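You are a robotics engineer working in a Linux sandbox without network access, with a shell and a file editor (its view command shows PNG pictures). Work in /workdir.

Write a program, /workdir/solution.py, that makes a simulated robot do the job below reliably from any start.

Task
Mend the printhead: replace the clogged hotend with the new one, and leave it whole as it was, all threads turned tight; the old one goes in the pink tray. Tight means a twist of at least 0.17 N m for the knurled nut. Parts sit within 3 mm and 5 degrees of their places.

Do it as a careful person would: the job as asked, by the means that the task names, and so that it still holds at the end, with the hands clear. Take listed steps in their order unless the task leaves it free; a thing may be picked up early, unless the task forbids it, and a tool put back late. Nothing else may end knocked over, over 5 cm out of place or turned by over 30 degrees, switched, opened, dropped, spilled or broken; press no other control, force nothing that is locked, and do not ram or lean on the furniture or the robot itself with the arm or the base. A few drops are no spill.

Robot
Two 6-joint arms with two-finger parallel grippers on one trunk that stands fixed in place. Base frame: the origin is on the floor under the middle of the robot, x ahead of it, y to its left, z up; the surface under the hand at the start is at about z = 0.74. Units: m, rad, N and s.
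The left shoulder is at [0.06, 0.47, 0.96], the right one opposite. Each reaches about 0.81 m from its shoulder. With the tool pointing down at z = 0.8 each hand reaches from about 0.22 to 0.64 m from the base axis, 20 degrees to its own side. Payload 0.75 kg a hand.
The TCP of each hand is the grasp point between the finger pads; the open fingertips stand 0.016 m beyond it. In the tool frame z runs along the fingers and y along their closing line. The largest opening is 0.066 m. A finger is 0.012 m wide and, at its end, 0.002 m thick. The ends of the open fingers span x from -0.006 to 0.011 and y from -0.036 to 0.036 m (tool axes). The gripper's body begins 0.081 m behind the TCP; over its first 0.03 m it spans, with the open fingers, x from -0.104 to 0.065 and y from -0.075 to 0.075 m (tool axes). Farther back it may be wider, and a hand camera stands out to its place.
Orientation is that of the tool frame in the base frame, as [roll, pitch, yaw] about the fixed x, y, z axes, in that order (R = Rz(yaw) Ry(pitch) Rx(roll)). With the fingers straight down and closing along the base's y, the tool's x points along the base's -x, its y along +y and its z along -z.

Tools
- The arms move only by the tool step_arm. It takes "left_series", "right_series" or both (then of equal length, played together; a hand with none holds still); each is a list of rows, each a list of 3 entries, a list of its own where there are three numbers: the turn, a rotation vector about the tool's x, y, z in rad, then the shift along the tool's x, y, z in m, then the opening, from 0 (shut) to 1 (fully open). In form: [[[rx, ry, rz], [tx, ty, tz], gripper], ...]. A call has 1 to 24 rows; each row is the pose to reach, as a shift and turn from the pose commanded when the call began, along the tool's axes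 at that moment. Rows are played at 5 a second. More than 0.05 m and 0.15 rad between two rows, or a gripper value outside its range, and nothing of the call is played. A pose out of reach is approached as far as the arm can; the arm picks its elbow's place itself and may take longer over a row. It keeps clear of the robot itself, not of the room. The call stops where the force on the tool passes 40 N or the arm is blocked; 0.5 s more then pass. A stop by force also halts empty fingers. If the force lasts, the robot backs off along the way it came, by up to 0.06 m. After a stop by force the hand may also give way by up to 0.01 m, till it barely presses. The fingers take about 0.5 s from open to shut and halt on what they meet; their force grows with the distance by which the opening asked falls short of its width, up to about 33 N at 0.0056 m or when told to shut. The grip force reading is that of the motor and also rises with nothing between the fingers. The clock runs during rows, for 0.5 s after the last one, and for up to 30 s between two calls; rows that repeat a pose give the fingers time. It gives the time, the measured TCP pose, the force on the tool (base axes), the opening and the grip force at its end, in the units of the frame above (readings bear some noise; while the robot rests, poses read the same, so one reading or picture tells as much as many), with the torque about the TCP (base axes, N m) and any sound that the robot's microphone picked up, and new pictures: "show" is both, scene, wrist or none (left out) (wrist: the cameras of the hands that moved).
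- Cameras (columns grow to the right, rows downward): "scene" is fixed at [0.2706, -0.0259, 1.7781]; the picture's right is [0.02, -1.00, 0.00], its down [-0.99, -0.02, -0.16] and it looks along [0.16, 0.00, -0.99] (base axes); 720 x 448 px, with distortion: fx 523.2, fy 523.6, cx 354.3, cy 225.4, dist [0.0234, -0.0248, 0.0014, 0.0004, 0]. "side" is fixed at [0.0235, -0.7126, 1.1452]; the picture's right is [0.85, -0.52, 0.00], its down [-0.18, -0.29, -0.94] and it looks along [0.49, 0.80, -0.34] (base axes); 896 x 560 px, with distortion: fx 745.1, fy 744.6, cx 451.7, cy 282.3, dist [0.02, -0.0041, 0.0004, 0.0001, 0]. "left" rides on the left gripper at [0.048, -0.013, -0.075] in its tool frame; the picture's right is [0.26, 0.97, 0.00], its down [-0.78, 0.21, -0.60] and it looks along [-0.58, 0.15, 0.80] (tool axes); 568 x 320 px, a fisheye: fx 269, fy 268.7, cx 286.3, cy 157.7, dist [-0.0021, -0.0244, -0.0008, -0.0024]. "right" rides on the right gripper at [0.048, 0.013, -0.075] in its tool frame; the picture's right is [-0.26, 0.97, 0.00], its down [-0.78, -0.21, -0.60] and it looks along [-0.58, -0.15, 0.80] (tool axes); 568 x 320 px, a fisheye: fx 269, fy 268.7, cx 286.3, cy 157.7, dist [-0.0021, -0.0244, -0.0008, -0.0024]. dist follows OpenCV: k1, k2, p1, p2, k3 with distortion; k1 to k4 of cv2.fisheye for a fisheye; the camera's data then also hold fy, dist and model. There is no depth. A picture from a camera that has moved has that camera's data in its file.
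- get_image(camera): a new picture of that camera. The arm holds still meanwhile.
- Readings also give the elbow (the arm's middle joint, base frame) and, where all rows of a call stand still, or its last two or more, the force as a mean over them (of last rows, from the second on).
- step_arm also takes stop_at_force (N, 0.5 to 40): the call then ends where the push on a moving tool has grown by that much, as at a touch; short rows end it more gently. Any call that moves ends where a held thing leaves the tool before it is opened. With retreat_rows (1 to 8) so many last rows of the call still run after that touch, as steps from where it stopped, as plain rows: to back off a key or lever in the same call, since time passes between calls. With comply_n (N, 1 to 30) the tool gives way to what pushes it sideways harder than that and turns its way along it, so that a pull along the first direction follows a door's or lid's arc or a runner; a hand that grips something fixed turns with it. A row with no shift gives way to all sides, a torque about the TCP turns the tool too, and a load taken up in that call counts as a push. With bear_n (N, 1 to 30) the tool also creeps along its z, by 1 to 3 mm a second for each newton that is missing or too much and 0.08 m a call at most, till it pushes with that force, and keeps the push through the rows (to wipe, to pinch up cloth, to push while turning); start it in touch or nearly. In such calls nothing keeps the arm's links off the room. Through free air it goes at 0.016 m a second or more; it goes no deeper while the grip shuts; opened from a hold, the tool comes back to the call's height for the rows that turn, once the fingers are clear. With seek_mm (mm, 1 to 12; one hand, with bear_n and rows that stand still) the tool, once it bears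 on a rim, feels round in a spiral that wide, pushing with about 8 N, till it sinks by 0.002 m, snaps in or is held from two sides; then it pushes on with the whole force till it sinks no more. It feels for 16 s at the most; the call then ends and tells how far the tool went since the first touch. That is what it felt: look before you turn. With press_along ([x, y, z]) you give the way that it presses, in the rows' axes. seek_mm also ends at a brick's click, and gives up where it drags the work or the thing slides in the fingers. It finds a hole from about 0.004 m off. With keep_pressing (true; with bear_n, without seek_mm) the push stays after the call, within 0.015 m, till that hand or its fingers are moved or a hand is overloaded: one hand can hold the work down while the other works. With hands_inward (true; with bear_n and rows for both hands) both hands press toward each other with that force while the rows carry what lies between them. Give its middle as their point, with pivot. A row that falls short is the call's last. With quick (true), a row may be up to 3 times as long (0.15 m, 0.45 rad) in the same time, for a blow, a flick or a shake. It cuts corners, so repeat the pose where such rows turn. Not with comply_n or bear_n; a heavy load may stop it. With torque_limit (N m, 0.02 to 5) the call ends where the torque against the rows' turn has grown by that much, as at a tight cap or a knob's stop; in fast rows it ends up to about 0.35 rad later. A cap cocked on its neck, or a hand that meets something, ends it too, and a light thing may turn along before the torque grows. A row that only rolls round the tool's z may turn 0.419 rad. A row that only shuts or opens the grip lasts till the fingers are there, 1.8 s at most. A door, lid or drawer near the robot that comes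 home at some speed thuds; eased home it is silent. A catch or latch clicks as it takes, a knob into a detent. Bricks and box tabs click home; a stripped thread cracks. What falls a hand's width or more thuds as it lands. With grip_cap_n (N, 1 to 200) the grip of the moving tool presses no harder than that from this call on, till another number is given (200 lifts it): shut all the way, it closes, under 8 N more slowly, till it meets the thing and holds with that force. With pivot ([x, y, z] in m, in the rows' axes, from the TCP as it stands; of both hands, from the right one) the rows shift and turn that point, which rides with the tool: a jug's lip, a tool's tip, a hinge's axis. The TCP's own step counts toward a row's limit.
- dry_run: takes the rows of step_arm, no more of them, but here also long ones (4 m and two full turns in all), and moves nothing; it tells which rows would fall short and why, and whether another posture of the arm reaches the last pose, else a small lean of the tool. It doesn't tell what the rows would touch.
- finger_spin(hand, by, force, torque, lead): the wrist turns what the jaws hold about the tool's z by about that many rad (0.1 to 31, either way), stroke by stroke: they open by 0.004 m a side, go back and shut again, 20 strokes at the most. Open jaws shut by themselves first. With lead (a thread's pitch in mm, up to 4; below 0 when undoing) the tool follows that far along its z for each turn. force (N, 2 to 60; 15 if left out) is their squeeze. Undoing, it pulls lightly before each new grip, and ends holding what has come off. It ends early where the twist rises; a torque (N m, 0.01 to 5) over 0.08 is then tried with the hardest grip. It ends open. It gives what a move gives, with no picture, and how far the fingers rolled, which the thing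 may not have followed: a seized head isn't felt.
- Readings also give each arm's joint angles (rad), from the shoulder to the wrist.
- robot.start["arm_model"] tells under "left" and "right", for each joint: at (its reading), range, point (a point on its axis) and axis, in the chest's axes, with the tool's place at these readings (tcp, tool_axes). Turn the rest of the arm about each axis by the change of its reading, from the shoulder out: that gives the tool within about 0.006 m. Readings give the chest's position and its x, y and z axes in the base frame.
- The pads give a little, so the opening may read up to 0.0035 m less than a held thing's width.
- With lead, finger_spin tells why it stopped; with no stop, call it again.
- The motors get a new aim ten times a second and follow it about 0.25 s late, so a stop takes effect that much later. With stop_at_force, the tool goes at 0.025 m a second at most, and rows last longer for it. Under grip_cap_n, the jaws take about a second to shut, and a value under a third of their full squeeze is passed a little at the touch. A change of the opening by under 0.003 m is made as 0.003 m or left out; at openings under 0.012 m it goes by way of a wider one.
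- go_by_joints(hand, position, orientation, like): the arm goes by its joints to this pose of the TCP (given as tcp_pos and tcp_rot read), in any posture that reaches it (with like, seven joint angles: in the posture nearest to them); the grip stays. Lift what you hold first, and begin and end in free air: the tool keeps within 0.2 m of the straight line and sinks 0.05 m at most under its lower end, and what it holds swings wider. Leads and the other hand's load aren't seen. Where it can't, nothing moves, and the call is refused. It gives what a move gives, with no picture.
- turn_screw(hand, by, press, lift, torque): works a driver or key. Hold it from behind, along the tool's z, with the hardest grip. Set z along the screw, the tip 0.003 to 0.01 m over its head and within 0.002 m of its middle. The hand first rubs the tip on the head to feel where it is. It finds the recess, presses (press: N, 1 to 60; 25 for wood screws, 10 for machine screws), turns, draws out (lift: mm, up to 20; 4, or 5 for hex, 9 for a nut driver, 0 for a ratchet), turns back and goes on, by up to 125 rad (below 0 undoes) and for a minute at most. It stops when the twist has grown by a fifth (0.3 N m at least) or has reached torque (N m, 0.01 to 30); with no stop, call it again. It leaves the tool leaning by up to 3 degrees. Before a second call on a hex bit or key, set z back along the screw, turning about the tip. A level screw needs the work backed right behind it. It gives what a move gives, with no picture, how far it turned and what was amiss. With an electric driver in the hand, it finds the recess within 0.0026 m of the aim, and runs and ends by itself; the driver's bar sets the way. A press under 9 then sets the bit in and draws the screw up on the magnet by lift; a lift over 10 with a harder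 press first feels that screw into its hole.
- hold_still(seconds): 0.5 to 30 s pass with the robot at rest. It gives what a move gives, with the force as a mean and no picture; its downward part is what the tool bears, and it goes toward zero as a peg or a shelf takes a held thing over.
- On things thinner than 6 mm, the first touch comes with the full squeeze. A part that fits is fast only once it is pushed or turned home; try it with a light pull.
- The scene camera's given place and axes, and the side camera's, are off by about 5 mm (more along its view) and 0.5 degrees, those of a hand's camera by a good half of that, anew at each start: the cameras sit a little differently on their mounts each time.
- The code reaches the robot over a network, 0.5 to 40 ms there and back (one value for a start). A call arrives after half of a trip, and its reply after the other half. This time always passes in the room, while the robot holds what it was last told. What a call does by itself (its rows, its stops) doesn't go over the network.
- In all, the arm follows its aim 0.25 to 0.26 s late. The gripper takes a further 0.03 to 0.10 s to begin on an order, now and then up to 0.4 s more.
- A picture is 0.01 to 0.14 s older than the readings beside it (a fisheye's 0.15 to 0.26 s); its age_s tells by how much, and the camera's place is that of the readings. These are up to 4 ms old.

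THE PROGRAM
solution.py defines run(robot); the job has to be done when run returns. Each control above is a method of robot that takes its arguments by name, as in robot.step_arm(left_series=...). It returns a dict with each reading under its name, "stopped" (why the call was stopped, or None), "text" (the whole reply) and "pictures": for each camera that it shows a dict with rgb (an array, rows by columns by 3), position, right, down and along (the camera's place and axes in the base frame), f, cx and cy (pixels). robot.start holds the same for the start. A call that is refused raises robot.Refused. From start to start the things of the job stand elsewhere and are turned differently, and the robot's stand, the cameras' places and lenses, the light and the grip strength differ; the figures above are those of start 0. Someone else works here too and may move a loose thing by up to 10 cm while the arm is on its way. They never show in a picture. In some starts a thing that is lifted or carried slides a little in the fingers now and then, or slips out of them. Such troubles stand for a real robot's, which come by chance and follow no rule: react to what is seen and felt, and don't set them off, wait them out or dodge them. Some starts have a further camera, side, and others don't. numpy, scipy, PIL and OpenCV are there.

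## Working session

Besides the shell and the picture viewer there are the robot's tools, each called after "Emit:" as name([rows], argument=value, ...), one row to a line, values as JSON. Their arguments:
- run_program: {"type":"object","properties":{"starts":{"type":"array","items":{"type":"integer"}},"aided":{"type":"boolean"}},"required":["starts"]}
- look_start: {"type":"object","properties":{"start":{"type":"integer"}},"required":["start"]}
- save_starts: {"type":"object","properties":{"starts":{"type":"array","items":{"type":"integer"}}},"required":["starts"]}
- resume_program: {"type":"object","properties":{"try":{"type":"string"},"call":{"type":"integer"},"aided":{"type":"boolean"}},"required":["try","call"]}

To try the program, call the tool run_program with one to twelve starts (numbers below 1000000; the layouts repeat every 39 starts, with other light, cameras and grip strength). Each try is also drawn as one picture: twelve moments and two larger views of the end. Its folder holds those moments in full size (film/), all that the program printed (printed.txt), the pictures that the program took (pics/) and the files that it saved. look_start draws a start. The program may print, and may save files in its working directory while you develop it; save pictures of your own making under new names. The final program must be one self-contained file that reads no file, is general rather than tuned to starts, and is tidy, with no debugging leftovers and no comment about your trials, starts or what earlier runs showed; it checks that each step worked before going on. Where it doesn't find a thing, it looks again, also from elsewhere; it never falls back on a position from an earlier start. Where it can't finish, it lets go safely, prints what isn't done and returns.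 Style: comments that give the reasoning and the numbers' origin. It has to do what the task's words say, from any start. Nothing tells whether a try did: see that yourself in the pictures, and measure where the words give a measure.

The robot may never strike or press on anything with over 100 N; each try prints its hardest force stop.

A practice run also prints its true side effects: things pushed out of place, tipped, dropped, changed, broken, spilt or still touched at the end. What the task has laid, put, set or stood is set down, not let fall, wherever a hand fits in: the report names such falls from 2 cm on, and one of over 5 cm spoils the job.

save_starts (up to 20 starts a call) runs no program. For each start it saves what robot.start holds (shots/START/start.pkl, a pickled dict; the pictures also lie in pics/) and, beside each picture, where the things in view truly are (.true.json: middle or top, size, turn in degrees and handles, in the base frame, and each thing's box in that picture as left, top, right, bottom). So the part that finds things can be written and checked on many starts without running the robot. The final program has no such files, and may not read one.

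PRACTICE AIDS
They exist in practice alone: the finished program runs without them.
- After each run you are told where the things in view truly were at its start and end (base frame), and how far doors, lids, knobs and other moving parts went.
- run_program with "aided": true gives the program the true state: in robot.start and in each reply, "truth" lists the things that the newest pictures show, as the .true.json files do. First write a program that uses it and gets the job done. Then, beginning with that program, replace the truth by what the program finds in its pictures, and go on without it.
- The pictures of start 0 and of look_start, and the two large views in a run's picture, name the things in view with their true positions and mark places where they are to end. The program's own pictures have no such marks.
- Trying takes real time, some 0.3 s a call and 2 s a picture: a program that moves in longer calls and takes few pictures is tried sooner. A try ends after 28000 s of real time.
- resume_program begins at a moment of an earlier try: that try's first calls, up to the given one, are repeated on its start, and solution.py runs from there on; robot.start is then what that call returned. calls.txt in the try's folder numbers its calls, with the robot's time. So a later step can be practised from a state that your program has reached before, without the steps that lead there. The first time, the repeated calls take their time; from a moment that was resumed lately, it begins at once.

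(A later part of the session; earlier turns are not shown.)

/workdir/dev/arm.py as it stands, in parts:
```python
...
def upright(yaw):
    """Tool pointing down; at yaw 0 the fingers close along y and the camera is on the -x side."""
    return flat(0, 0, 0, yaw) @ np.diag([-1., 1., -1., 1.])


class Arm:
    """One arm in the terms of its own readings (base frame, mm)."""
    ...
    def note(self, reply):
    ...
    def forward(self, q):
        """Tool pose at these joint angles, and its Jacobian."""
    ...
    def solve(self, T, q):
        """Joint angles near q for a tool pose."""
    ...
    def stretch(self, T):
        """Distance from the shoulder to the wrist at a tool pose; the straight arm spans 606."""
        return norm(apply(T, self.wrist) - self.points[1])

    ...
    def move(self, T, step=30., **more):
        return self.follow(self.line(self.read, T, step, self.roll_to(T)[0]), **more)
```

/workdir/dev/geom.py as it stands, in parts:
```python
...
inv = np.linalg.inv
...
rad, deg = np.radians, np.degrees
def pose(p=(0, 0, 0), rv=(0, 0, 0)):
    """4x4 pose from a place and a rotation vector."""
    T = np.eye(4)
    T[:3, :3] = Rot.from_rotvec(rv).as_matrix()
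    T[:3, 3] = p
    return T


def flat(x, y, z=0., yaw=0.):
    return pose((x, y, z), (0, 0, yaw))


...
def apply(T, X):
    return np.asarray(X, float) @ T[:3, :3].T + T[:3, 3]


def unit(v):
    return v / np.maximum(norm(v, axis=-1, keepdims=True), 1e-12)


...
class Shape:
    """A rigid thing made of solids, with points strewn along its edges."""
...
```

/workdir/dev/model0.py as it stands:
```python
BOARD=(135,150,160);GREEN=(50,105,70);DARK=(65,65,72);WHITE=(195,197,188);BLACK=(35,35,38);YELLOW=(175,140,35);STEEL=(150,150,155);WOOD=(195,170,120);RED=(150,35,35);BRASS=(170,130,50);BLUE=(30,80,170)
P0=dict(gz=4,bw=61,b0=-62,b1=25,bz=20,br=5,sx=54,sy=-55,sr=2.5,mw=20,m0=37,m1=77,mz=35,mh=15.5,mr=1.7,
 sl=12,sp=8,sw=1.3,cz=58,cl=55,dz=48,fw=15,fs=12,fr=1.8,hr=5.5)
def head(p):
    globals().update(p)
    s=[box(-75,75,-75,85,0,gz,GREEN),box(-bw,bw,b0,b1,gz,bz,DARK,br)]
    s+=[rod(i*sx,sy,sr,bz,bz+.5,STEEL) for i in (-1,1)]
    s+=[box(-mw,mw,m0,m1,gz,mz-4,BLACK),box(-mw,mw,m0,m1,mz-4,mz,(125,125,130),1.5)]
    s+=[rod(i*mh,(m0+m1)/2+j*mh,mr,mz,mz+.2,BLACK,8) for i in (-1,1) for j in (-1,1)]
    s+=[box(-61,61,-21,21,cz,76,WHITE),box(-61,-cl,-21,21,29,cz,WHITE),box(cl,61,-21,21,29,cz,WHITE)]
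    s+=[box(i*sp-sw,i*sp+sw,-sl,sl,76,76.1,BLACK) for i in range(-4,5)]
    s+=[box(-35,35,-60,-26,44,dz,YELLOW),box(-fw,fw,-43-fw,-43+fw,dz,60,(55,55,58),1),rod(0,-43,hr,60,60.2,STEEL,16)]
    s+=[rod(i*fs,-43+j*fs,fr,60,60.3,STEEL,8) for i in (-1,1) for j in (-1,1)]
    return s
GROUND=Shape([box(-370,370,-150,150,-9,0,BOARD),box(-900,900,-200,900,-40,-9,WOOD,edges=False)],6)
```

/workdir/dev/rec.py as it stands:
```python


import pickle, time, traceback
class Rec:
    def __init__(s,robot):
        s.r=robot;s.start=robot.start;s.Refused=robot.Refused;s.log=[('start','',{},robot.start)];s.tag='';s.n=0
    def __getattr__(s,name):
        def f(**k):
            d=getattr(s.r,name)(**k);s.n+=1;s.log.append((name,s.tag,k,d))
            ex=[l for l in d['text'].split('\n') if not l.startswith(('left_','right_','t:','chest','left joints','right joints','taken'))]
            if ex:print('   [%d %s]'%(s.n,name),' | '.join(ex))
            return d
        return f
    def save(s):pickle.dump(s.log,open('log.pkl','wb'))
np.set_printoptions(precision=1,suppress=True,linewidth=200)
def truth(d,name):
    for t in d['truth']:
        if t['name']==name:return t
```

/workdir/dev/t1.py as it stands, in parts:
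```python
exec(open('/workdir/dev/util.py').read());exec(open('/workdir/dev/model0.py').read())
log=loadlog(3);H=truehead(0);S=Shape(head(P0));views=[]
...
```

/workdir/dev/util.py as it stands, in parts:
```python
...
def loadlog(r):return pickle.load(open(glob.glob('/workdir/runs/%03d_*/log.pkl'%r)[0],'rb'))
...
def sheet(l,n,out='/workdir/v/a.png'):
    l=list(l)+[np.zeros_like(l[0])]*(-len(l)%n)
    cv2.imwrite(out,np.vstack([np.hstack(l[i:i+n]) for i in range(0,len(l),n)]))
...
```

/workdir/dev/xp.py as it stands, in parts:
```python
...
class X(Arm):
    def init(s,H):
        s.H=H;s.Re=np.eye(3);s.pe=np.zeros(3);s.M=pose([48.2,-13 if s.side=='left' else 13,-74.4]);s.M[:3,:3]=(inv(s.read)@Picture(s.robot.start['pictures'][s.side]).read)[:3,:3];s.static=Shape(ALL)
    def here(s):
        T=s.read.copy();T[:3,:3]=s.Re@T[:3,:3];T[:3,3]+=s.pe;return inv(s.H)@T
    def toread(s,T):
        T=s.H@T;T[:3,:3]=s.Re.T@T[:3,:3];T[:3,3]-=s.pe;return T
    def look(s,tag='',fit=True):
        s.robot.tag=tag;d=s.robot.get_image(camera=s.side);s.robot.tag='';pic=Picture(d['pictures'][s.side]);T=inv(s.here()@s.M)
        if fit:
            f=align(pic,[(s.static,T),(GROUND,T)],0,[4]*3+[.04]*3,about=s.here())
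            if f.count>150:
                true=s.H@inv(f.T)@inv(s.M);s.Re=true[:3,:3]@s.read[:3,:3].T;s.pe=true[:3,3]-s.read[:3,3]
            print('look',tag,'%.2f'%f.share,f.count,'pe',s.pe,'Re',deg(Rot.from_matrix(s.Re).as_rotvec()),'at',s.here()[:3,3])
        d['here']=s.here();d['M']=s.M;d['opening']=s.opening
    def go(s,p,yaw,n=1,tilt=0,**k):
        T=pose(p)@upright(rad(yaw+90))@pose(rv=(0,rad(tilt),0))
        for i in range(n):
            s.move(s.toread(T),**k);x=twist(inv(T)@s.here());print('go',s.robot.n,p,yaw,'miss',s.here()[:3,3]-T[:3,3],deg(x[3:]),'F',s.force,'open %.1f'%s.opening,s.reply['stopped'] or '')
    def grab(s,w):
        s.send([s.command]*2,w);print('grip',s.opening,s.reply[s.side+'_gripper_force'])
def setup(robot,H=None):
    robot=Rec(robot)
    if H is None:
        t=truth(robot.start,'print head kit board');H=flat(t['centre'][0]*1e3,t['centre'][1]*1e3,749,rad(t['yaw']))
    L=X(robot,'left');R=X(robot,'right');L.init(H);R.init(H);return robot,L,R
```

```bash
cd /workdir; cut -c1-190 runs/005_start8/printed.txt | grep -v 'stops so far: ., the hardest at 50 N$' | head -75; cat > dev/show.py <<'E'
exec(open('/workdir/dev/util.py').read())
r=int(sys.argv[1]);log=loadlog(r);sel=eval(sys.argv[2]);s=float(sys.argv[3]) if len(sys.argv)>3 else .7;n=int(sys.argv[4]) if len(sys.argv)>4 else 4
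crop=eval(sys.argv[5]) if len(sys.argv)>5 else None
ims=[]
for i,(nm,tag,k,d) in enumerate(log):
    if i in sel:
        for c,p in d.get('pictures',{}).items():
            if c in('left','right'):
                im=p['rgb'][:,:,::-1]
                if crop:im=im[crop[1]:crop[3],crop[0]:crop[2]]
                im=cv2.resize(im,None,fx=s,fy=s,interpolation=cv2.INTER_AREA if s<1 else cv2.INTER_CUBIC);cv2.putText(im,'%d %s'%(i,tag),(2,12),0,.45,(0,255,255),1);ims.append(im)
sheet(ims,n)
E
python3 dev/show.py 5 "range(15,70)" .7 4
```

```text
go 2 [-280, 0, 130] 0 miss [ 1.4 -1.2 -1.6] [ 0.5 -0.1  0.1] F [-0.2 -0.6  4.3] open 66.0 
go 3 [-280, 0, 130] 0 miss [ 0.3 -0.   0.7] [ 0.4  0.2 -0.2] F [-8.4  0.4 -1.6] open 66.0 
grip 66.0 0.2
grip 50.1 0.0
grip 35.0 0.0
grip 20.0 0.0
grip 0.0 25.5
go 14 [0, 0, 130] 0 miss [0.7 0.3 1.3] [-0.1 -0.1 -0.2] F [-9.1  7.6 -0.6] open 65.9 
go 15 [0, 0, 130] 0 miss [-0.3  1.  -0.6] [ 0.  -0.2 -0.4] F [ 2.8 -2.8  4.3] open 65.9 
look all 0.88 1081 pe [ 0.2 -0.6  0.7] Re [-1.7  0.1  3.2] at [  0.3   1.2 130.1]
go 17 [0, 0, 110] 90 miss [-1.2  1.3 -0.6] [ 0.3 -0.   0.4] F [0.2 0.3 3.1] open 65.9 
go 18 [0, 0, 110] 90 miss [ 0.6 -0.   0.3] [ 0.  -0.3 -0.1] F [-8.6  9.   0.5] open 65.9 
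look all 0.83 1281 pe [-3.2 -1.4  0.2] Re [-1.4  0.3  3.2] at [  1.3  -3.4 109.8]
go 20 [0, 0, 110] 90 miss [-1.  -0.3  0.1] [-0.2 -0.3 -0.3] F [ 3.7 -2.3 -5.7] open 65.9 
look all 0.85 1327 pe [-2.8 -1.2  0.4] Re [-1.4  0.3  3.2] at [ -1.1   0.  110.3]
go 22 [0, 0, 77] 90 miss [-0.1  0.9  1.7] [0.2 0.2 0.2] F [ 0.  -1.4  5. ] open 65.9 
go 23 [0, 0, 77] 90 miss [-1.4 -0.4 -1.1] [-0.2 -0.3 -0.3] F [-5.6  5.4  1.9] open 65.9 
look all 0.75 1125 pe [-2.8 -1.4  0.1] Re [-1.5  0.3  3.4] at [-1.2 -0.3 75.6]
go 25 [0, 0, 77] 90 miss [-0.5  1.1  2.1] [0.3 0.1 0.1] F [ 6.3 -4.3 -6. ] open 65.9 
look all 0.76 1160 pe [-3.  -1.2 -0.1] Re [-1.6  0.3  3.4] at [-0.6  1.  78.9]
grip 41.099999999999994 32.9
look held cover 0.70 1002 pe [-2.9 -0.8  0.3] Re [-1.8  0.3  3.5] at [-0.2 -2.  79.2]
go 29 [0, 0, 82] 90 miss [-0.3 -1.8 -2.8] [-0.1 -0.   0.4] F [-9.2  5.6 -0.2] open 41.1 
look held cover 0.40 381 pe [-1.4 -1.3  0.9] Re [-1.3  1.1  3.6] at [ 0.2 -0.3 79.8]
go 31 [0, 0, 87] 90 miss [ 0.1 -0.9 -7. ] [-0.5 -0.1  0.2] F [ 16.  -14.7  -9. ] open 41.1 
look held cover 0.38 373 pe [-0.9 -1.3  0.7] Re [-1.3  1.3  3.6] at [ 0.1 -0.4 79.8]
go 33 [0, 0, 92] 90 miss [ -1.6  -1.8 -12.3] [-0.9 -0.6 -0.1] F [ 17.1 -16.9 -14.2] open 41.1 
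look held cover 0.38 361 pe [ 0.5 -3.   0.7] Re [-1.5  1.1  3.3] at [ 0.1 -0.4 79.7]
go 35 [0, 0, 100] 90 miss [ -3.8  -3.8 -19.6] [-1.6 -1.4  0.7] F [ 12.1  -9.4 -22.1] open 41.1 
look held cover 0.37 348 pe [ 4.8 -8.6  1. ] Re [0.9 1.3 3.7] at [ 2.   0.4 80.7]
   [37 step_arm] stops so far: 1, the hardest at 40 N | stopped in row 7 (left hand): the force on the tool passed its limit at 40 N (the readings are from after the stop); the commanded pos
go 37 [0, 0, 115] 90 miss [ -1.6  -3.2 -34.7] [-2.1 -2.9  1.9] F [-3.2  1.3 -0.3] open 41.2 stopped in row 7 (left hand): the force on the tool passed its limit at 40 N (the readings are fro
look held cover 0.39 362 pe [  8.8 -12.6   1.8] Re [1.7 1.8 5.3] at [ 2.4  0.7 81.1]
   [39 step_arm] stops so far: 2, the hardest at 40 N | stopped in row 7 (left hand): the force on the tool passed its limit at 40 N (the readings are from after the stop); the commanded pos
go 39 [0, 0, 140] 90 miss [ -1.1  -2.6 -58.6] [-3.  -4.   1.2] F [-2.4  3.1 -1.3] open 41.2 stopped in row 7 (left hand): the force on the tool passed its limit at 40 N (the readings are fro
look held cover 0.38 352 pe [ 12.1 -15.9   1.6] Re [1.5 1.6 6.4] at [ 2.3  0.7 81.2]
   [41 step_arm] stops so far: 3, the hardest at 40 N | stopped in row 5 (left hand): the force on the tool passed its limit at 40 N (the readings are from after the stop); the commanded pos
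go 41 [-170, 70, 140] 90 miss [101.7 -49.3 -57.8] [-4.2 -2.8  0.6] F [-2.2  0.8 -3.9] open 41.2 stopped in row 5 (left hand): the force on the tool passed its limit at 40 N (the readings are
look held cover 0.11 53 pe [ 12.1 -15.9   1.6] Re [1.5 1.6 6.4] at [-68.3  20.7  82.2]
   [43 step_arm] stops so far: 4, the hardest at 50 N | stopped in row 8 (left hand): the force on the tool passed its limit at 50 N (the readings are from after the stop); the commanded pos
go 43 [-170, 70, 47] 90 miss [100.4 -50.5  31.7] [-1.9  1.7  2.7] F [-6.4  2.9 -3.1] open 41.1 stopped in row 8 (left hand): the force on the tool passed its limit at 50 N (the readings are 
   [44 step_arm] stops so far: 5, the hardest at 50 N | stopped in row 9 (left hand): the force on the tool passed its limit at 48 N (the readings are from after the stop); the commanded pos
go 44 [-170, 70, 47] 90 miss [100.4 -50.6  30.8] [-1.1  3.4  3. ] F [-6.9  4.3 -1.2] open 41.3 stopped in row 9 (left hand): the force on the tool passed its limit at 48 N (the readings are 
look held cover 0.13 67 pe [ 12.1 -15.9   1.6] Re [1.5 1.6 6.4] at [-69.6  19.4  77.8]
grip 66.0 0.1
go 47 [-170, 70, 110] 90 miss [-1.3  0.2  1.2] [ 0.   0.4 -0.4] F [-0.5  0.7 -7.1] open 66.0 
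look parked cover 0.42 10 pe [ 12.1 -15.9   1.6] Re [1.5 1.6 6.4] at [-171.3   70.2  111.2]
go 49 [0, 0, 110] 90 miss [ 0.1  0.3 -0.1] [ 0.1 -0.4  0. ] F [-8.5  6.6  0.3] open 66.0 
go 50 [0, 0, 110] 90 miss [0.6 0.4 0.2] [ 0.2 -0.2  0.1] F [ 9.6 -9.3 -2.8] open 66.0 
look no cover 0.04 40 pe [ 12.1 -15.9   1.6] Re [1.5 1.6 6.4] at [  0.6   0.4 110.2]
go 52 [0, 20, 100] 0 miss [-0.3  0.3 -0.8] [-0.3  0.1  0.1] F [-8.6  6.4  0.2] open 66.0 
go 53 [0, 20, 100] 0 miss [ 0.5 -0.2 -0.7] [-0.   0.1  0.1] F [10.9 -9.  -4. ] open 66.0 
look no cover 0.08 49 pe [ 12.1 -15.9   1.6] Re [1.5 1.6 6.4] at [ 0.5 19.8 99.3]
go 55 [0, -10, 110] 0 miss [-0.1  0.9 -0.4] [-0.3 -0.2 -0. ] F [10.4 -7.8 -2.8] open 66.0 
go 56 [0, -10, 110] 0 miss [0.3 0.5 0.5] [-0.1 -0.2 -0. ] F [10.5 -8.5 -3.3] open 66.0 
look no cover 0.07 60 pe [ 12.1 -15.9   1.6] Re [1.5 1.6 6.4] at [  0.3  -9.5 110.5]
go 58 [0, 0, 100] -45 miss [ 0.9 -1.1 -0. ] [ 0.1 -0.2  0.2] F [-8.5  7.   0.7] open 66.0 
go 59 [0, 0, 100] -45 miss [-0.4  0.6 -0.3] [ 0.1 -0.2  0.2] F [-8.4  6.1  1. ] open 66.0 
look no cover 0.05 41 pe [ 12.1 -15.9   1.6] Re [1.5 1.6 6.4] at [-0.4  0.6 99.7]
go 61 [0, 0, 100] -90 miss [0.1 0.8 0.7] [-0.1 -0.  -0.1] F [-1.4  0.8  2.3] open 66.0 
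go 62 [0, 0, 100] -90 miss [-0.7 -0.8 -1.1] [-0.   0.1 -0. ] F [ 3.2 -3.6  1.7] open 66.0 
look no cover 0.02 23 pe [ 12.1 -15.9   1.6] Re [1.5 1.6 6.4] at [-0.7 -0.8 98.9]
go 64 [0, -10, 100] -170 miss [1.2 0.6 1.3] [-0.3  0.1 -0. ] F [ 9.6 -8.  -3.6] open 66.0 
go 65 [0, -10, 100] -170 miss [-0.8 -0.9 -1.1] [0.  0.1 0.4] F [ 3.1 -2.7  3.3] open 66.0 
look no cover 0.04 33 pe [ 12.1 -15.9   1.6] Re [1.5 1.6 6.4] at [ -0.8 -10.9  98.9]
go 68 [0, -43, 100] 90 miss [1.1 1.8 1.9] [0.3 0.3 0.1] F [ 9.5 -7.5 -3.3] open 66.0 
go 69 [0, -43, 100] 90 miss [-0.1  0.6  0.2] [ 0.1  0.  -0.1] F [-1.3  1.4  1.2] open 66.0 
look no cover 0.06 64 pe [ 12.1 -15.9   1.6] Re [1.5 1.6 6.4] at [ -0.1 -42.4 100.2]
go 71 [0, -43, 62] 90 miss [1.  0.6 1.7] [ 0.2  0.1 -0.1] F [ 0.3 -1.3  4.2] open 50.1 
go 72 [0, -43, 62] 90 miss [1.1 0.4 0.9] [0.3 0.2 0.3] F [-3.5  2.5  3.9] open 50.1 
look no cover 0.06 49 pe [ 12.1 -15.9   1.6] Re [1.5 1.6 6.4] at [  1.1 -42.6  62.9]
go 74 [0, -43, 60] 90 miss [ 1.2 -0.1  2.3] [0.2 0.2 0.5] F [-2.4  1.1  4.7] open 50.1 
look no cover 0.06 51 pe [ 12.1 -15.9   1.6] Re [1.5 1.6 6.4] at [  1.2 -43.1  62.3]
grip 0.0 22.8
look held duct 0.08 63 pe [ 12.1 -15.9   1.6] Re [1.5 1.6 6.4] at [ -0.5 -43.1  59.1]
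```

View /workdir/v/a.png

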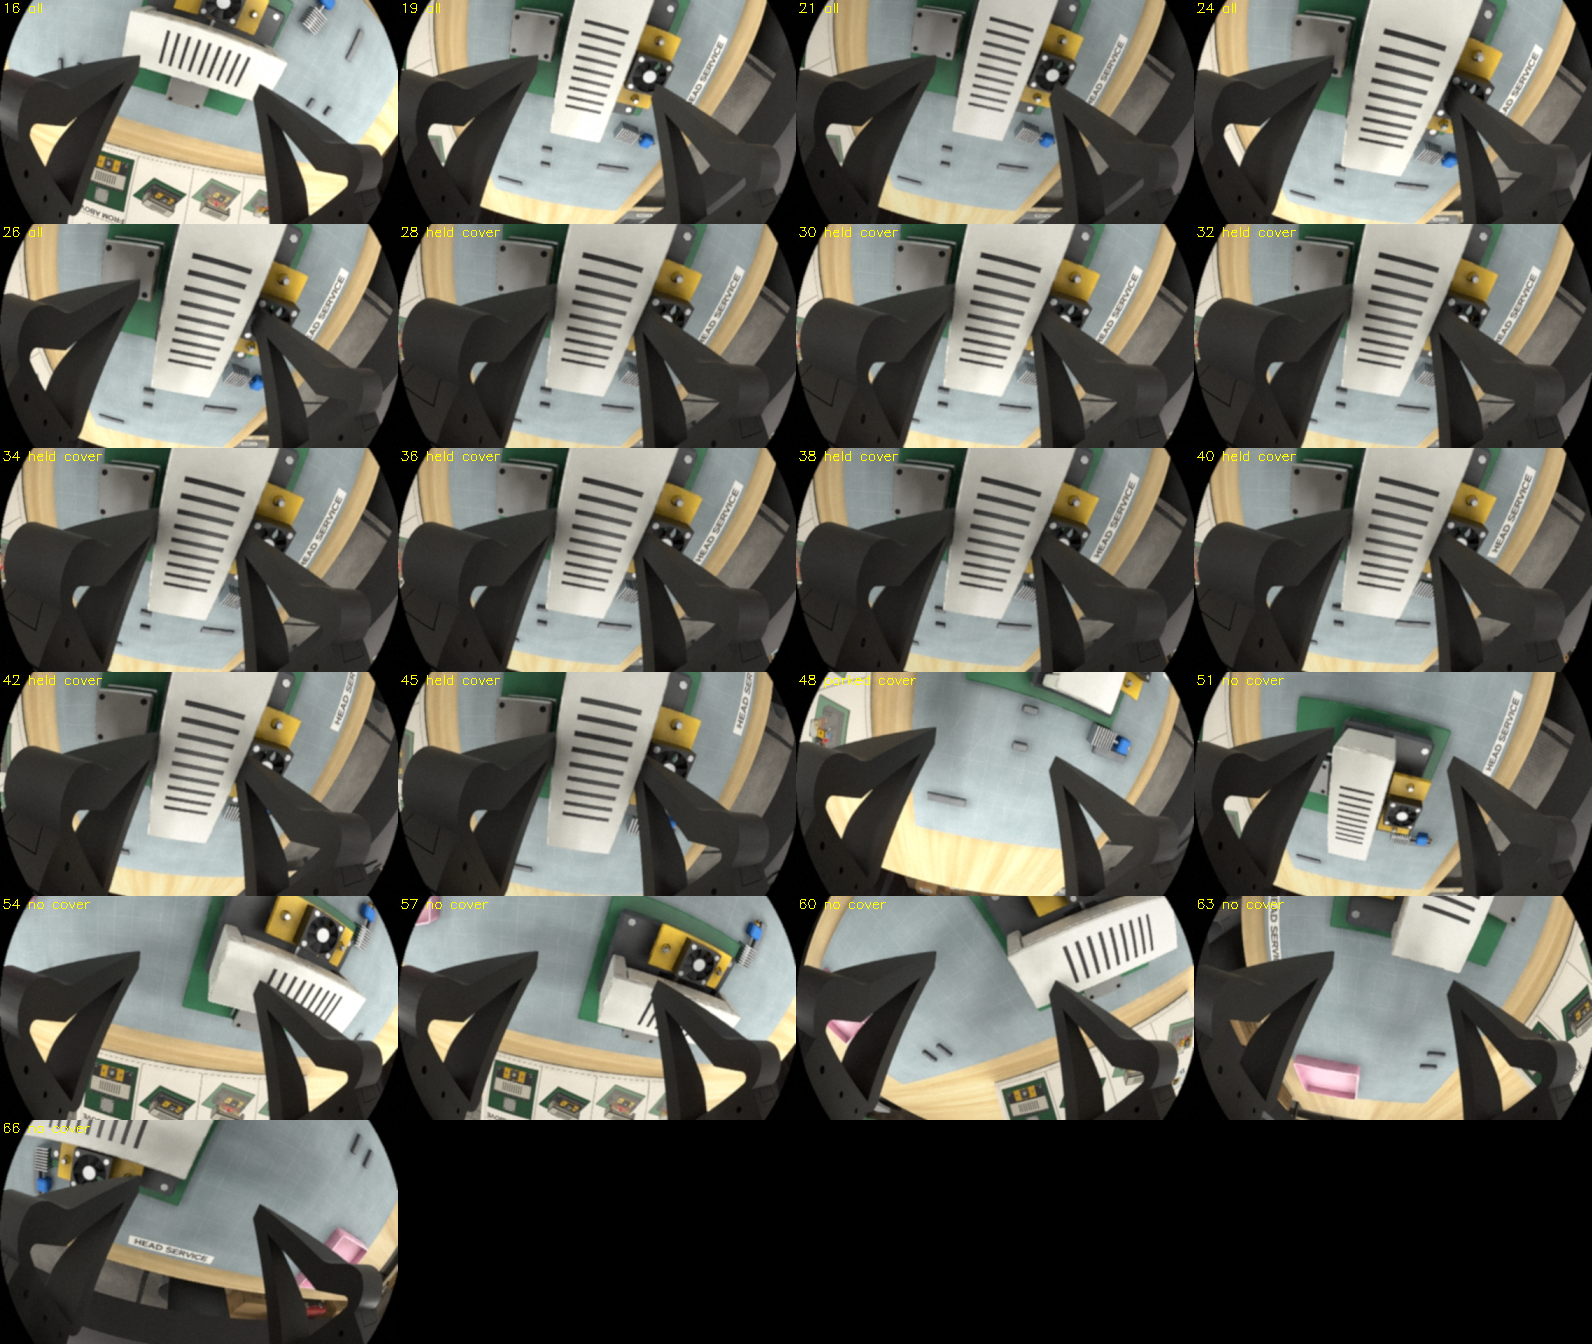

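```bash
cd /workdir; cat > dev/e4.py <<'E'
def camgo(L,eye,at,roll=0):
    # camera at eye looking at 'at' (head frame), picture upside down as usual
    z=unit(np.array(at,float)-eye);y=unit(np.array([0,0,1.])-z*z[2]);C=pose(eye);C[:3,:3]=np.c_[np.cross(y,z),y,z]
    T=C@flat(0,0,0,roll)@inv(L.M)
    print('tcp',T[:3,3],'tip',apply(T,[0,0,16]),'z',T[:3,2],'stretch',L.stretch(L.toread(T)))
    return T
def run(robot):
    robot,L,R=setup(robot)
    try:
        R.move(pose([300,-300,1000])@upright(0))
        L.go([0,0,130],0,2);L.look('all')
        t=truth(robot.start,'print head leaflet');c=apply(inv(L.H),np.array(t['centre'])*1e3);print(c)
        for du,z,dv in ((-150,200,-90),(-60,200,-90),(-150,110,-150),(-60,110,-150),(40,200,-90)):
            L.go([c[0]+du,c[1]+dv,z],0,2,tilt=-20);L.look('leaflet',False)
        L.go([0,0,150],0,1)
        L.go([-40,-100,90],0,1);L.go([-40,-100,40],0,2,tilt=-25);L.look('low');L.go([-40,-100,120],0,1)
        L.go([-120,-50,120],-60,1);L.go([-110,-45,45],-60,2,tilt=-25);L.look('low');L.go([-120,-50,120],-60,1)
        L.go([-120,50,120],-120,1);L.go([-110,45,45],-120,2,tilt=-25);L.look('low');L.go([-120,50,120],-120,1)
        L.go([-40,100,120],-160,1);L.go([-40,85,55],-160,2,tilt=-15);L.look('low');L.go([-40,100,120],-160,1)
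    finally: robot.save()
E
cat dev/geom.py dev/track.py dev/arm.py dev/rec.py dev/model0.py dev/xp.py dev/e4.py > solution.py
cat > dev/an3.py <<'E'
exec(open('/workdir/dev/util.py').read());exec(open('/workdir/dev/arm.py').read())
log=loadlog(int(sys.argv[1]))
class Rb:start=log[0][3]
A=Arm(Rb,'left');C=A.read.copy()
for i,(n,tag,k,d) in enumerate(log):
    if n=='step_arm' and 'left_series' in k:
        r=k['left_series'][-1];C=C@pose(np.array(r[1])*1e3,r[0]);A.note(d)
        if d['stopped']:C=A.read.copy()
        J=A.forward(A.q)[1];tau=J.T@np.r_[A.force/1e3,np.array(d['left_wrist_torque'])/200]
        if i in eval(sys.argv[2]):print(i,'dq',deg(A.solve(C,A.q)-A.q),'tau',tau,'F',A.force,d['left_wrist_torque'],'dp',C[:3,3]-A.read[:3,3])
E
python3 dev/an3.py 5 "range(14,60)"
```

```text
14 dq [ 0.06  0.24 -0.11 -0.21 -0.11  0.15] tau [0.09 0.93 3.57 0.13 2.07 0.05] F [-9.1  7.6 -0.6] [-0.24, -0.19, 0.05] dp [ 0.61 -0.33 -1.44]
15 dq [-0.12  0.05  0.52  0.08 -0.28 -0.47] tau [ 0.07 -2.08 -2.14  0.15 -0.5   0.06] F [ 2.8 -2.8  4.3] [0.13, 0.28, 0.06] dp [-0.98  1.85 -2.93]
17 dq [ 0.25  0.3   0.34 -0.05 -0.04  0.72] tau [-0.06 -1.26 -0.61 -0.21  0.23 -0.11] F [0.2 0.3 3.1] [0.21, 0.09, -0.11] dp [-2.97  0.13 -4.02]
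18 dq [ 0.04  0.14  0.02  0.21 -0.21  0.17] tau [-0.55  0.74  3.63 -0.06  2.21  0.04] F [-8.6  9.   0.5] [-0.25, -0.15, 0.03] dp [-0.44 -1.01 -1.28]
20 dq [-0.13 -1.42  0.08  0.1  -0.59 -0.4 ] tau [-0.37  2.5   0.35 -0.08 -0.66  0.04] F [ 3.7 -2.3 -5.7] [0.13, 0.17, 0.05] dp [ 3.49 -2.07 11.53]
22 dq [ 0.19  0.4   0.46  0.06 -0.39 -0.01] tau [ 0.56 -2.22 -1.33  0.06  0.11 -0.06] F [ 0.  -1.4  5. ] [0.26, 0.16, -0.05] dp [-2.99  0.26 -5.44]
23 dq [ 0.17  0.21  0.35  0.1  -0.29 -0.  ] tau [-0.17 -0.11  1.96 -0.02  1.3  -0.03] F [-5.6  5.4  1.9] [-0.21, -0.16, -0.03] dp [-2.38 -0.24 -3.35]
25 dq [ 0.19 -1.09 -0.19  0.02 -0.19 -0.06] tau [-0.46  2.19 -0.74 -0.12 -1.2   0.04] F [ 6.3 -4.3 -6. ] [0.2, 0.25, 0.05] dp [ 2.03 -4.05  9.96]
27 dq [-0.15 -1.05 -0.28  0.07 -0.53 -0.02] tau [ 0.54 -0.09 -0.31  0.03  0.   -0.07] F [ 0.4 -1.7  0.4] [0.29, 0.13, -0.06] dp [ 5.03 -3.15 10.06]
29 dq [-0.22  0.24 -0.57  0.    0.2   0.44] tau [0.89 0.73 2.96 0.08 1.35 0.  ] F [-9.2  5.6 -0.2] [-0.27, -0.78, -0.02] dp [ 2.88 -0.07  0.6 ]
31 dq [ 0.12 -2.06  0.51 -0.29 -0.13  0.48] tau [ 0.27  2.2  -4.44  0.3  -3.58 -0.02] F [ 16.  -14.7  -9. ] [0.3, 0.78, 0.0] dp [ 1.33 -1.35 14.85]
33 dq [ 0.17 -2.6   0.32 -0.2   0.23  0.09] tau [ 0.72  3.73 -4.54  0.36 -4.68 -0.01] F [ 17.1 -16.9 -14.2] [-0.01, 0.24, 0.0] dp [ 1.58 -2.47 20.08]
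35 dq [ 0.08 -3.37 -0.49  0.12  0.21  0.62] tau [-0.25  8.19  0.11 -0.29 -3.38 -0.13] F [ 12.1  -9.4 -22.1] [-0.01, -0.2, -0.14] dp [ 6.02 -6.76 30.08]
37 dq [0. 0. 0. 0. 0. 0.] tau [0.5  0.68 1.33 0.16 0.76 0.02] F [-3.2  1.3 -0.3] [0.12, 0.04, 0.02] dp [0. 0. 0.]
39 dq [0. 0. 0. 0. 0. 0.] tau [-0.41  1.03  1.61 -0.26  0.69  0.07] F [-2.4  3.1 -1.3] [0.1, -0.19, 0.06] dp [0. 0. 0.]
41 dq [0. 0. 0. 0. 0. 0.] tau [ 0.07  1.63  1.42 -0.14  0.07  0.16] F [-2.2  0.8 -3.9] [0.12, -0.49, 0.14] dp [0. 0. 0.]
43 dq [0. 0. 0. 0. 0. 0.] tau [ 0.47  1.72  2.85  0.08  0.87 -0.1 ] F [-6.4  2.9 -3.1] [-0.35, -0.43, -0.07] dp [0. 0. 0.]
44 dq [0. 0. 0. 0. 0. 0.] tau [-0.12  0.82  2.6  -0.05  0.83  0.07] F [-6.9  4.3 -1.2] [-0.39, -0.69, 0.13] dp [0. 0. 0.]
46 dq [ 0.01 -0.05  0.13  0.01 -0.44  0.  ] tau [0.17 0.95 3.06 0.02 1.47 0.02] F [-7.6  4.2 -0.1] [-0.18, -0.2, 0.04] dp [ 0.7 -0.4 -0.1]
47 dq [ 0.24 -1.01 -0.18 -0.54 -0.26  0.15] tau [-0.3   2.83  1.8  -0.01 -0.12  0.06] F [-0.5  0.7 -7.1] [-0.17, -0.27, 0.07] dp [ 3.47 -1.24  8.48]
49 dq [ 0.04  0.23  0.04  0.1  -0.42 -0.15] tau [0.22 0.66 3.32 0.19 1.84 0.03] F [-8.5  6.6  0.3] [-0.27, -0.17, 0.03] dp [ 0.22 -1.01 -1.95]
50 dq [-0.13 -1.17  0.62  0.41 -0.48 -0.26] tau [ 0.37  0.22 -3.53  0.05 -2.34 -0.02] F [ 9.6 -9.3 -2.8] [0.26, 0.18, -0.02] dp [-0.17 -0.15  6.44]
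52 dq [-0.02  0.04  0.21  0.33 -0.61 -0.28] tau [0.2  0.9  3.4  0.06 1.91 0.01] F [-8.6  6.4  0.2] [-0.12, -0.19, 0.01] dp [ 0.12 -1.15 -1.23]
53 dq [-0.06 -1.32  0.66  0.22 -0.63 -0.16] tau [ 0.09  0.46 -3.6  -0.04 -2.62 -0.05] F [10.9 -9.  -4. ] [0.14, 0.11, -0.05] dp [ 0.52 -0.59  7.81]
55 dq [ 0.05 -1.3   0.76  0.39 -0.61 -0.32] tau [-0.55  0.2  -3.5  -0.11 -2.29  0.08] F [10.4 -7.8 -2.8] [0.15, 0.23, 0.08] dp [-1.18 -1.01  6.75]
56 dq [-0.08 -1.22  0.76  0.51 -0.54 -0.46] tau [-0.28  0.4  -3.52 -0.17 -2.37 -0.  ] F [10.5 -8.5 -3.3] [0.25, 0.17, 0.0] dp [-1.03 -0.27  6.11]
58 dq [-0.15  0.24 -0.08  0.31 -0.33 -0.3 ] tau [ 0.15  0.71  3.48 -0.05  1.98 -0.02] F [-8.5  7.   0.7] [-0.07, -0.22, -0.02] dp [ 1.06 -0.55 -1.51]
59 dq [ 0.07  0.21 -0.1   0.02 -0.14  0.24] tau [ 0.43  0.53  3.2   0.04  1.88 -0.04] F [-8.4  6.1  1. ] [-0.05, -0.19, -0.04] dp [ 0.1  -0.9  -1.21]
```

Emit:
run_program(starts=[8], aided=true)

```text
start 8: the program ran to its end; ended at 47 s after 40 calls; force stops 0; side effects: none; picture: runs/006_start8/film.png
truly, at the start (base frame, m): printhead middle [0.423, 0.156, 0.781], turned -89.0 degrees; new hotend middle [0.329, 0.262, 0.757], turned -101.0 degrees; fan duct middle [0.375, 0.155, 0.801], turned -89.0 degrees; head cover middle [0.418, 0.156, 0.802], turned -89.0 degrees; clogged hotend middle [0.4, 0.156, 0.785], turned -89.0 degrees; pink tray top [0.343, -0.116, 0.753], turned -89.0 degrees; scrap tray middle [0.343, -0.116, 0.759], turned -89.0 degrees; print head kit board middle [0.418, 0.156, 0.748], turned -89.0 degrees; print head leaflet middle [0.731, 0.223, 0.873], turned -86.0 degrees
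truly, at the end (base frame, m): printhead middle [0.423, 0.156, 0.781], turned -89.0 degrees; new hotend middle [0.329, 0.262, 0.757], turned -101.0 degrees; clamp bar middle [0.418, 0.156, 0.798], turned -89.0 degrees; fan duct middle [0.375, 0.155, 0.801], turned -89.0 degrees; head cover middle [0.418, 0.156, 0.802], turned -89.0 degrees; clogged hotend middle [0.4, 0.156, 0.785], turned -89.0 degrees; pink tray top [0.343, -0.116, 0.753], turned -89.0 degrees; print head kit board middle [0.418, 0.156, 0.748], turned -89.0 degrees; print head leaflet middle [0.731, 0.223, 0.873], turned -86.0 degrees; scrap tray middle [0.343, -0.116, 0.759], turned -89.0 degrees
6085), np.float64(164.1216398152484), 110] 0 miss [-0.5  1.5  2.1] [-0.  -0.4 -0.1] F [ 2.3 -0.7  4.3] open 66.0 
   [17 step_arm] left hand out of reach, approached as far as the arm can: row 5 (row 5: the arm is stretched; short by 0.013 m and 0.0 rad)
go 17 [np.float64(-21.527192360608495), np.float64(224.1216398152484), 200] 0 miss [ -9.8  -3.9 -11.5] [-0.1  0.2 -0.3] F [ 0.2 -0.1  0. ] open 66.0 
go 18 [np.float64(-21.527192360608495), np.float64(224.1216398152484), 200] 0 miss [-5.9 -5.6 -5.7] [ 0.2 -0.1 -0.2] F [-5.4  2.7  2. ] open 66.0 
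go 20 [0, 0, 150] 0 miss [-5.  -7.4 -6.8] [ 0.2 -0.6  0.2] F [ 12.  -10.3  -1. ] open 66.0 
go 21 [-40, -100, 90] 0 miss [-6.3 -5.2 -7.1] [ 0.  -0.3  0.3] F [ 7.8 -8.5 -3.2] open 66.0 
go 22 [-40, -100, 40] 0 miss [-4.3 -0.5 -3.7] [ 0.4 -1.  -0. ] F [ 0.  -2.2  4.1] open 66.0 
go 23 [-40, -100, 40] 0 miss [-5.2 -1.3 -4.1] [ 0.2 -0.7  0.2] F [ 1.1 -0.1 -5.5] open 66.0 
look low 0.39 331 pe [-6.8 -3.   1.6] Re [-1.6  0.6  4.8] at [ -43.5 -109.2   36.3]
go 25 [-40, -100, 120] 0 miss [ -7.7  -7.5 -11.1] [-0.1  0.9  0.5] F [-2.2  1.9 -4.3] open 66.0 
go 26 [-120, -50, 120] -60 miss [-6.7 -4.7 -4.6] [0.2 0.2 0.1] F [ 0.1  0.2 -7.1] open 66.0 
go 27 [-110, -45, 45] -60 miss [ 1.3 -1.1 -1.5] [ 0.6 -1.4  0.4] F [2.3 0.2 3.7] open 66.0 
go 28 [-110, -45, 45] -60 miss [ 1.9 -1.8 -1.8] [ 0.4 -1.3  0.8] F [ 2.3 -2.  -2.8] open 66.0 
look low 0.30 274 pe [-7.6  6.1  3.8] Re [ 0.1 -0.7  6.2] at [-117.1  -47.3   45.4]
go 30 [-120, -50, 120] -60 miss [-5.  -4.9 -4.6] [-0.   0.3  0.8] F [-3.   2.1 -3.6] open 66.0 
go 31 [-120, 50, 120] -120 miss [-0.9 -4.3  2.9] [-0.2 -0.   0.3] F [-10.8   4.2  -1.3] open 66.0 
go 32 [-110, 45, 45] -120 miss [-0.4 -1.  -0.1] [ 0.4 -0.5  0.9] F [-10.6   2.6   3.7] open 66.0 
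go 33 [-110, 45, 45] -120 miss [-0.3 -2.1 -3.1] [ 0.1 -0.2  0.6] F [ 9.5 -1.5 -3. ] open 66.0 
look low 0.32 315 pe [-1.6  2.   5. ] Re [ 2.4 -0.3  5.5] at [-106.    48.8   43.1]
go 35 [-120, 50, 120] -120 miss [-0.2 -2.2 -4.8] [ 0.3 -0.2  0.1] F [11.6 -5.3 -4.2] open 66.0 
go 36 [-40, 100, 120] -160 miss [-0.4 -3.9  3.1] [-0.   0.7 -0.2] F [-12.8   7.8  -1.5] open 66.0 
go 37 [-40, 85, 55] -160 miss [-1.1 -3.5  0.8] [ 0.4 -0.1  0.7] F [-14.2   7.    0.5] open 66.0 
go 38 [-40, 85, 55] -160 miss [ 0.2 -1.  -1.4] [0.2 0.1 0.4] F [ 5.8 -3.8  0.6] open 66.0 
look low 0.52 513 pe [-1.9 -0.8  3.3] Re [-0.7 -0.7  4.8] at [-37.1  83.6  51.9]
go 40 [-40, 100, 120] -160 miss [-1.3 -2.9 -4.1] [-0.2 -0.  -0.5] F [16.3 -9.1 -2.2] open 66.0
```

```bash
cd /workdir; python3 - <<'E'
exec(open('/workdir/dev/util.py').read())
log=loadlog(6);ims=[];lf=[]
for i,(n,tag,k,d) in enumerate(log):
    if tag=='low':ims.append(cv2.resize(d['pictures']['left']['rgb'][::-1,::-1,::-1][:,70:500],None,fx=1.8,fy=1.8,interpolation=cv2.INTER_CUBIC))
    if tag=='leaflet':lf.append(cv2.resize(d['pictures']['left']['rgb'][::-1,::-1,::-1][:,70:500],None,fx=1.8,fy=1.8,interpolation=cv2.INTER_CUBIC))
g=lambda im:(255*(im/255.)**.65).astype(np.uint8)
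sheet([g(i) for i in ims],2);sheet(lf[:4],2,'v/b.png')
E
```

```text
(no output)
```

View /workdir/v/a.png

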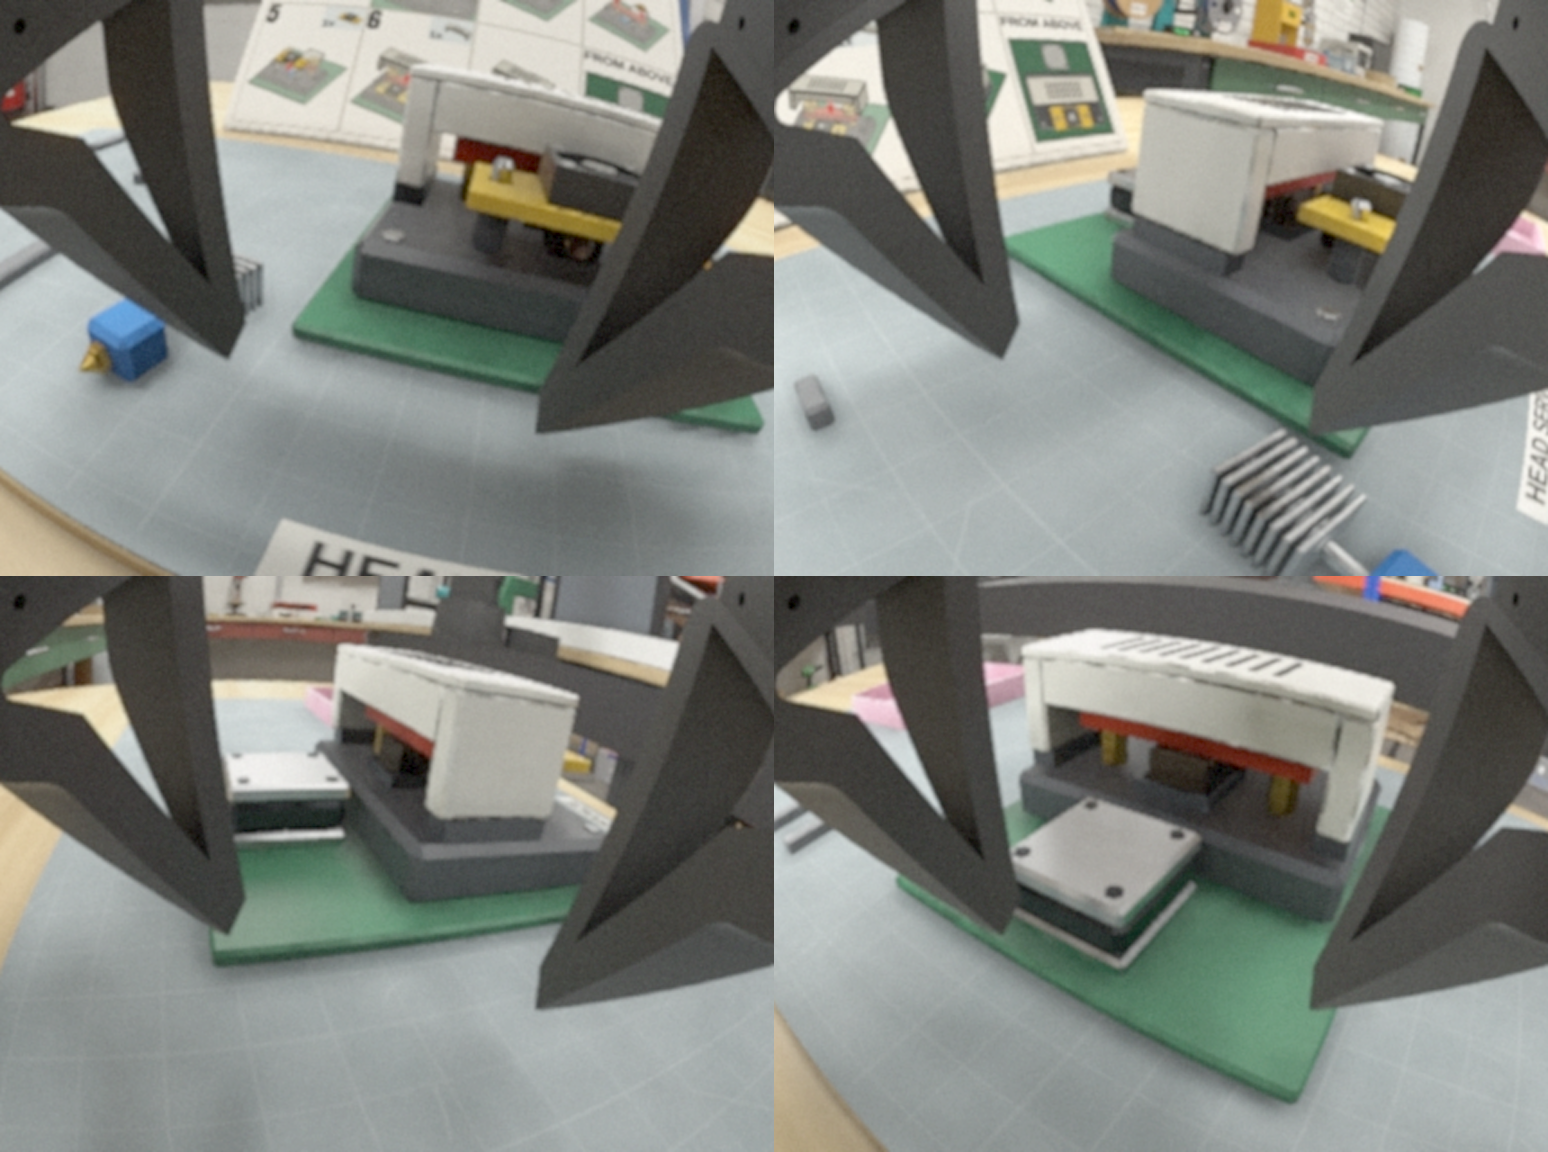

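View /workdir/v/b.png

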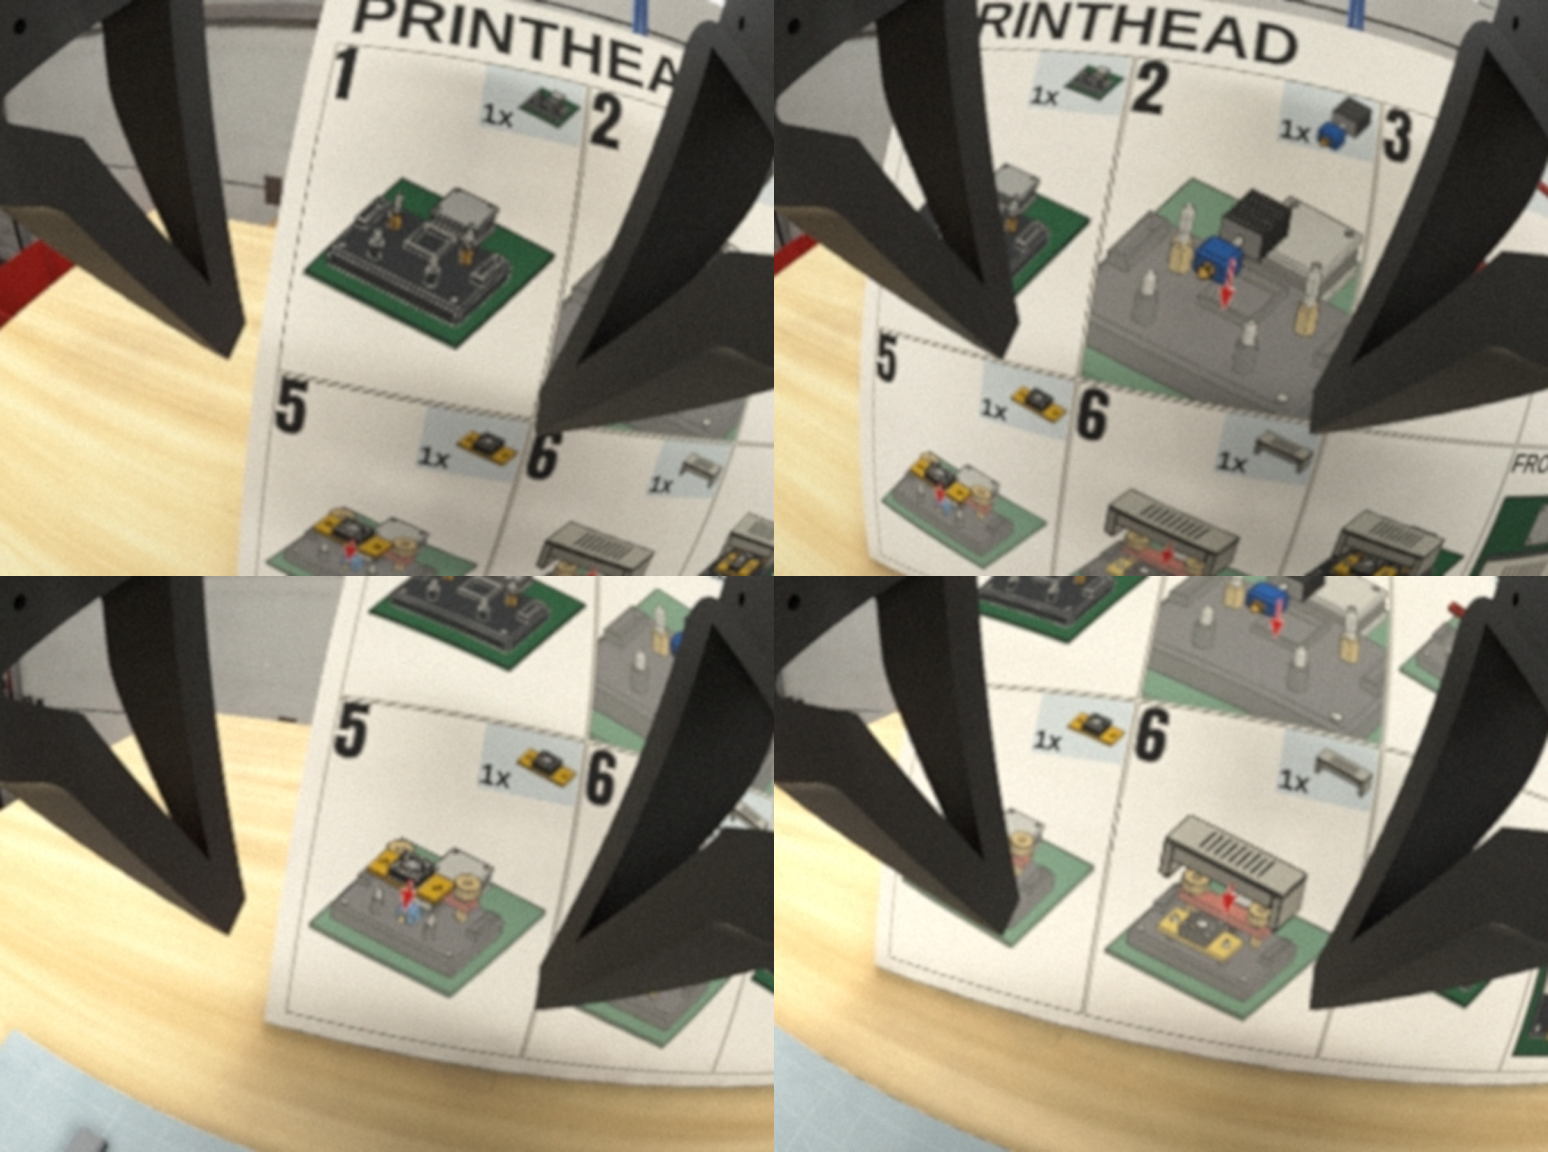

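```bash
cd /workdir; cat > dev/e5.py <<'E'
def run(robot):
    robot,L,R=setup(robot)
    try:
        R.move(pose([300,-300,1000])@upright(0))
        L.go([0,0,110],90,2);L.look('all');L.go([0,0,110],90,1);L.look('all')
        L.go([0,0,77],90,2,step=10);L.look('all');L.go([0,0,77],90,1);L.look('all')
        L.grab(0);L.look('held cover');L.static=Shape(BASE+DUCT)
        for f in (8,12,16,20,24,27,30):
            d=robot.step_arm(left_series=[[[0,0,0],[0,0,0],0]]*5,bear_n=f,press_along=[0,0,-1]);L.note(d)
            print(f,L.read[:3,3],L.force,d['t']);L.look('pull')
            if L.here()[2,3]>90:break
    finally: robot.save()
E
cat dev/geom.py dev/track.py dev/arm.py dev/rec.py dev/model0.py dev/xp.py dev/e5.py > solution.py
```

```text
(no output)
```

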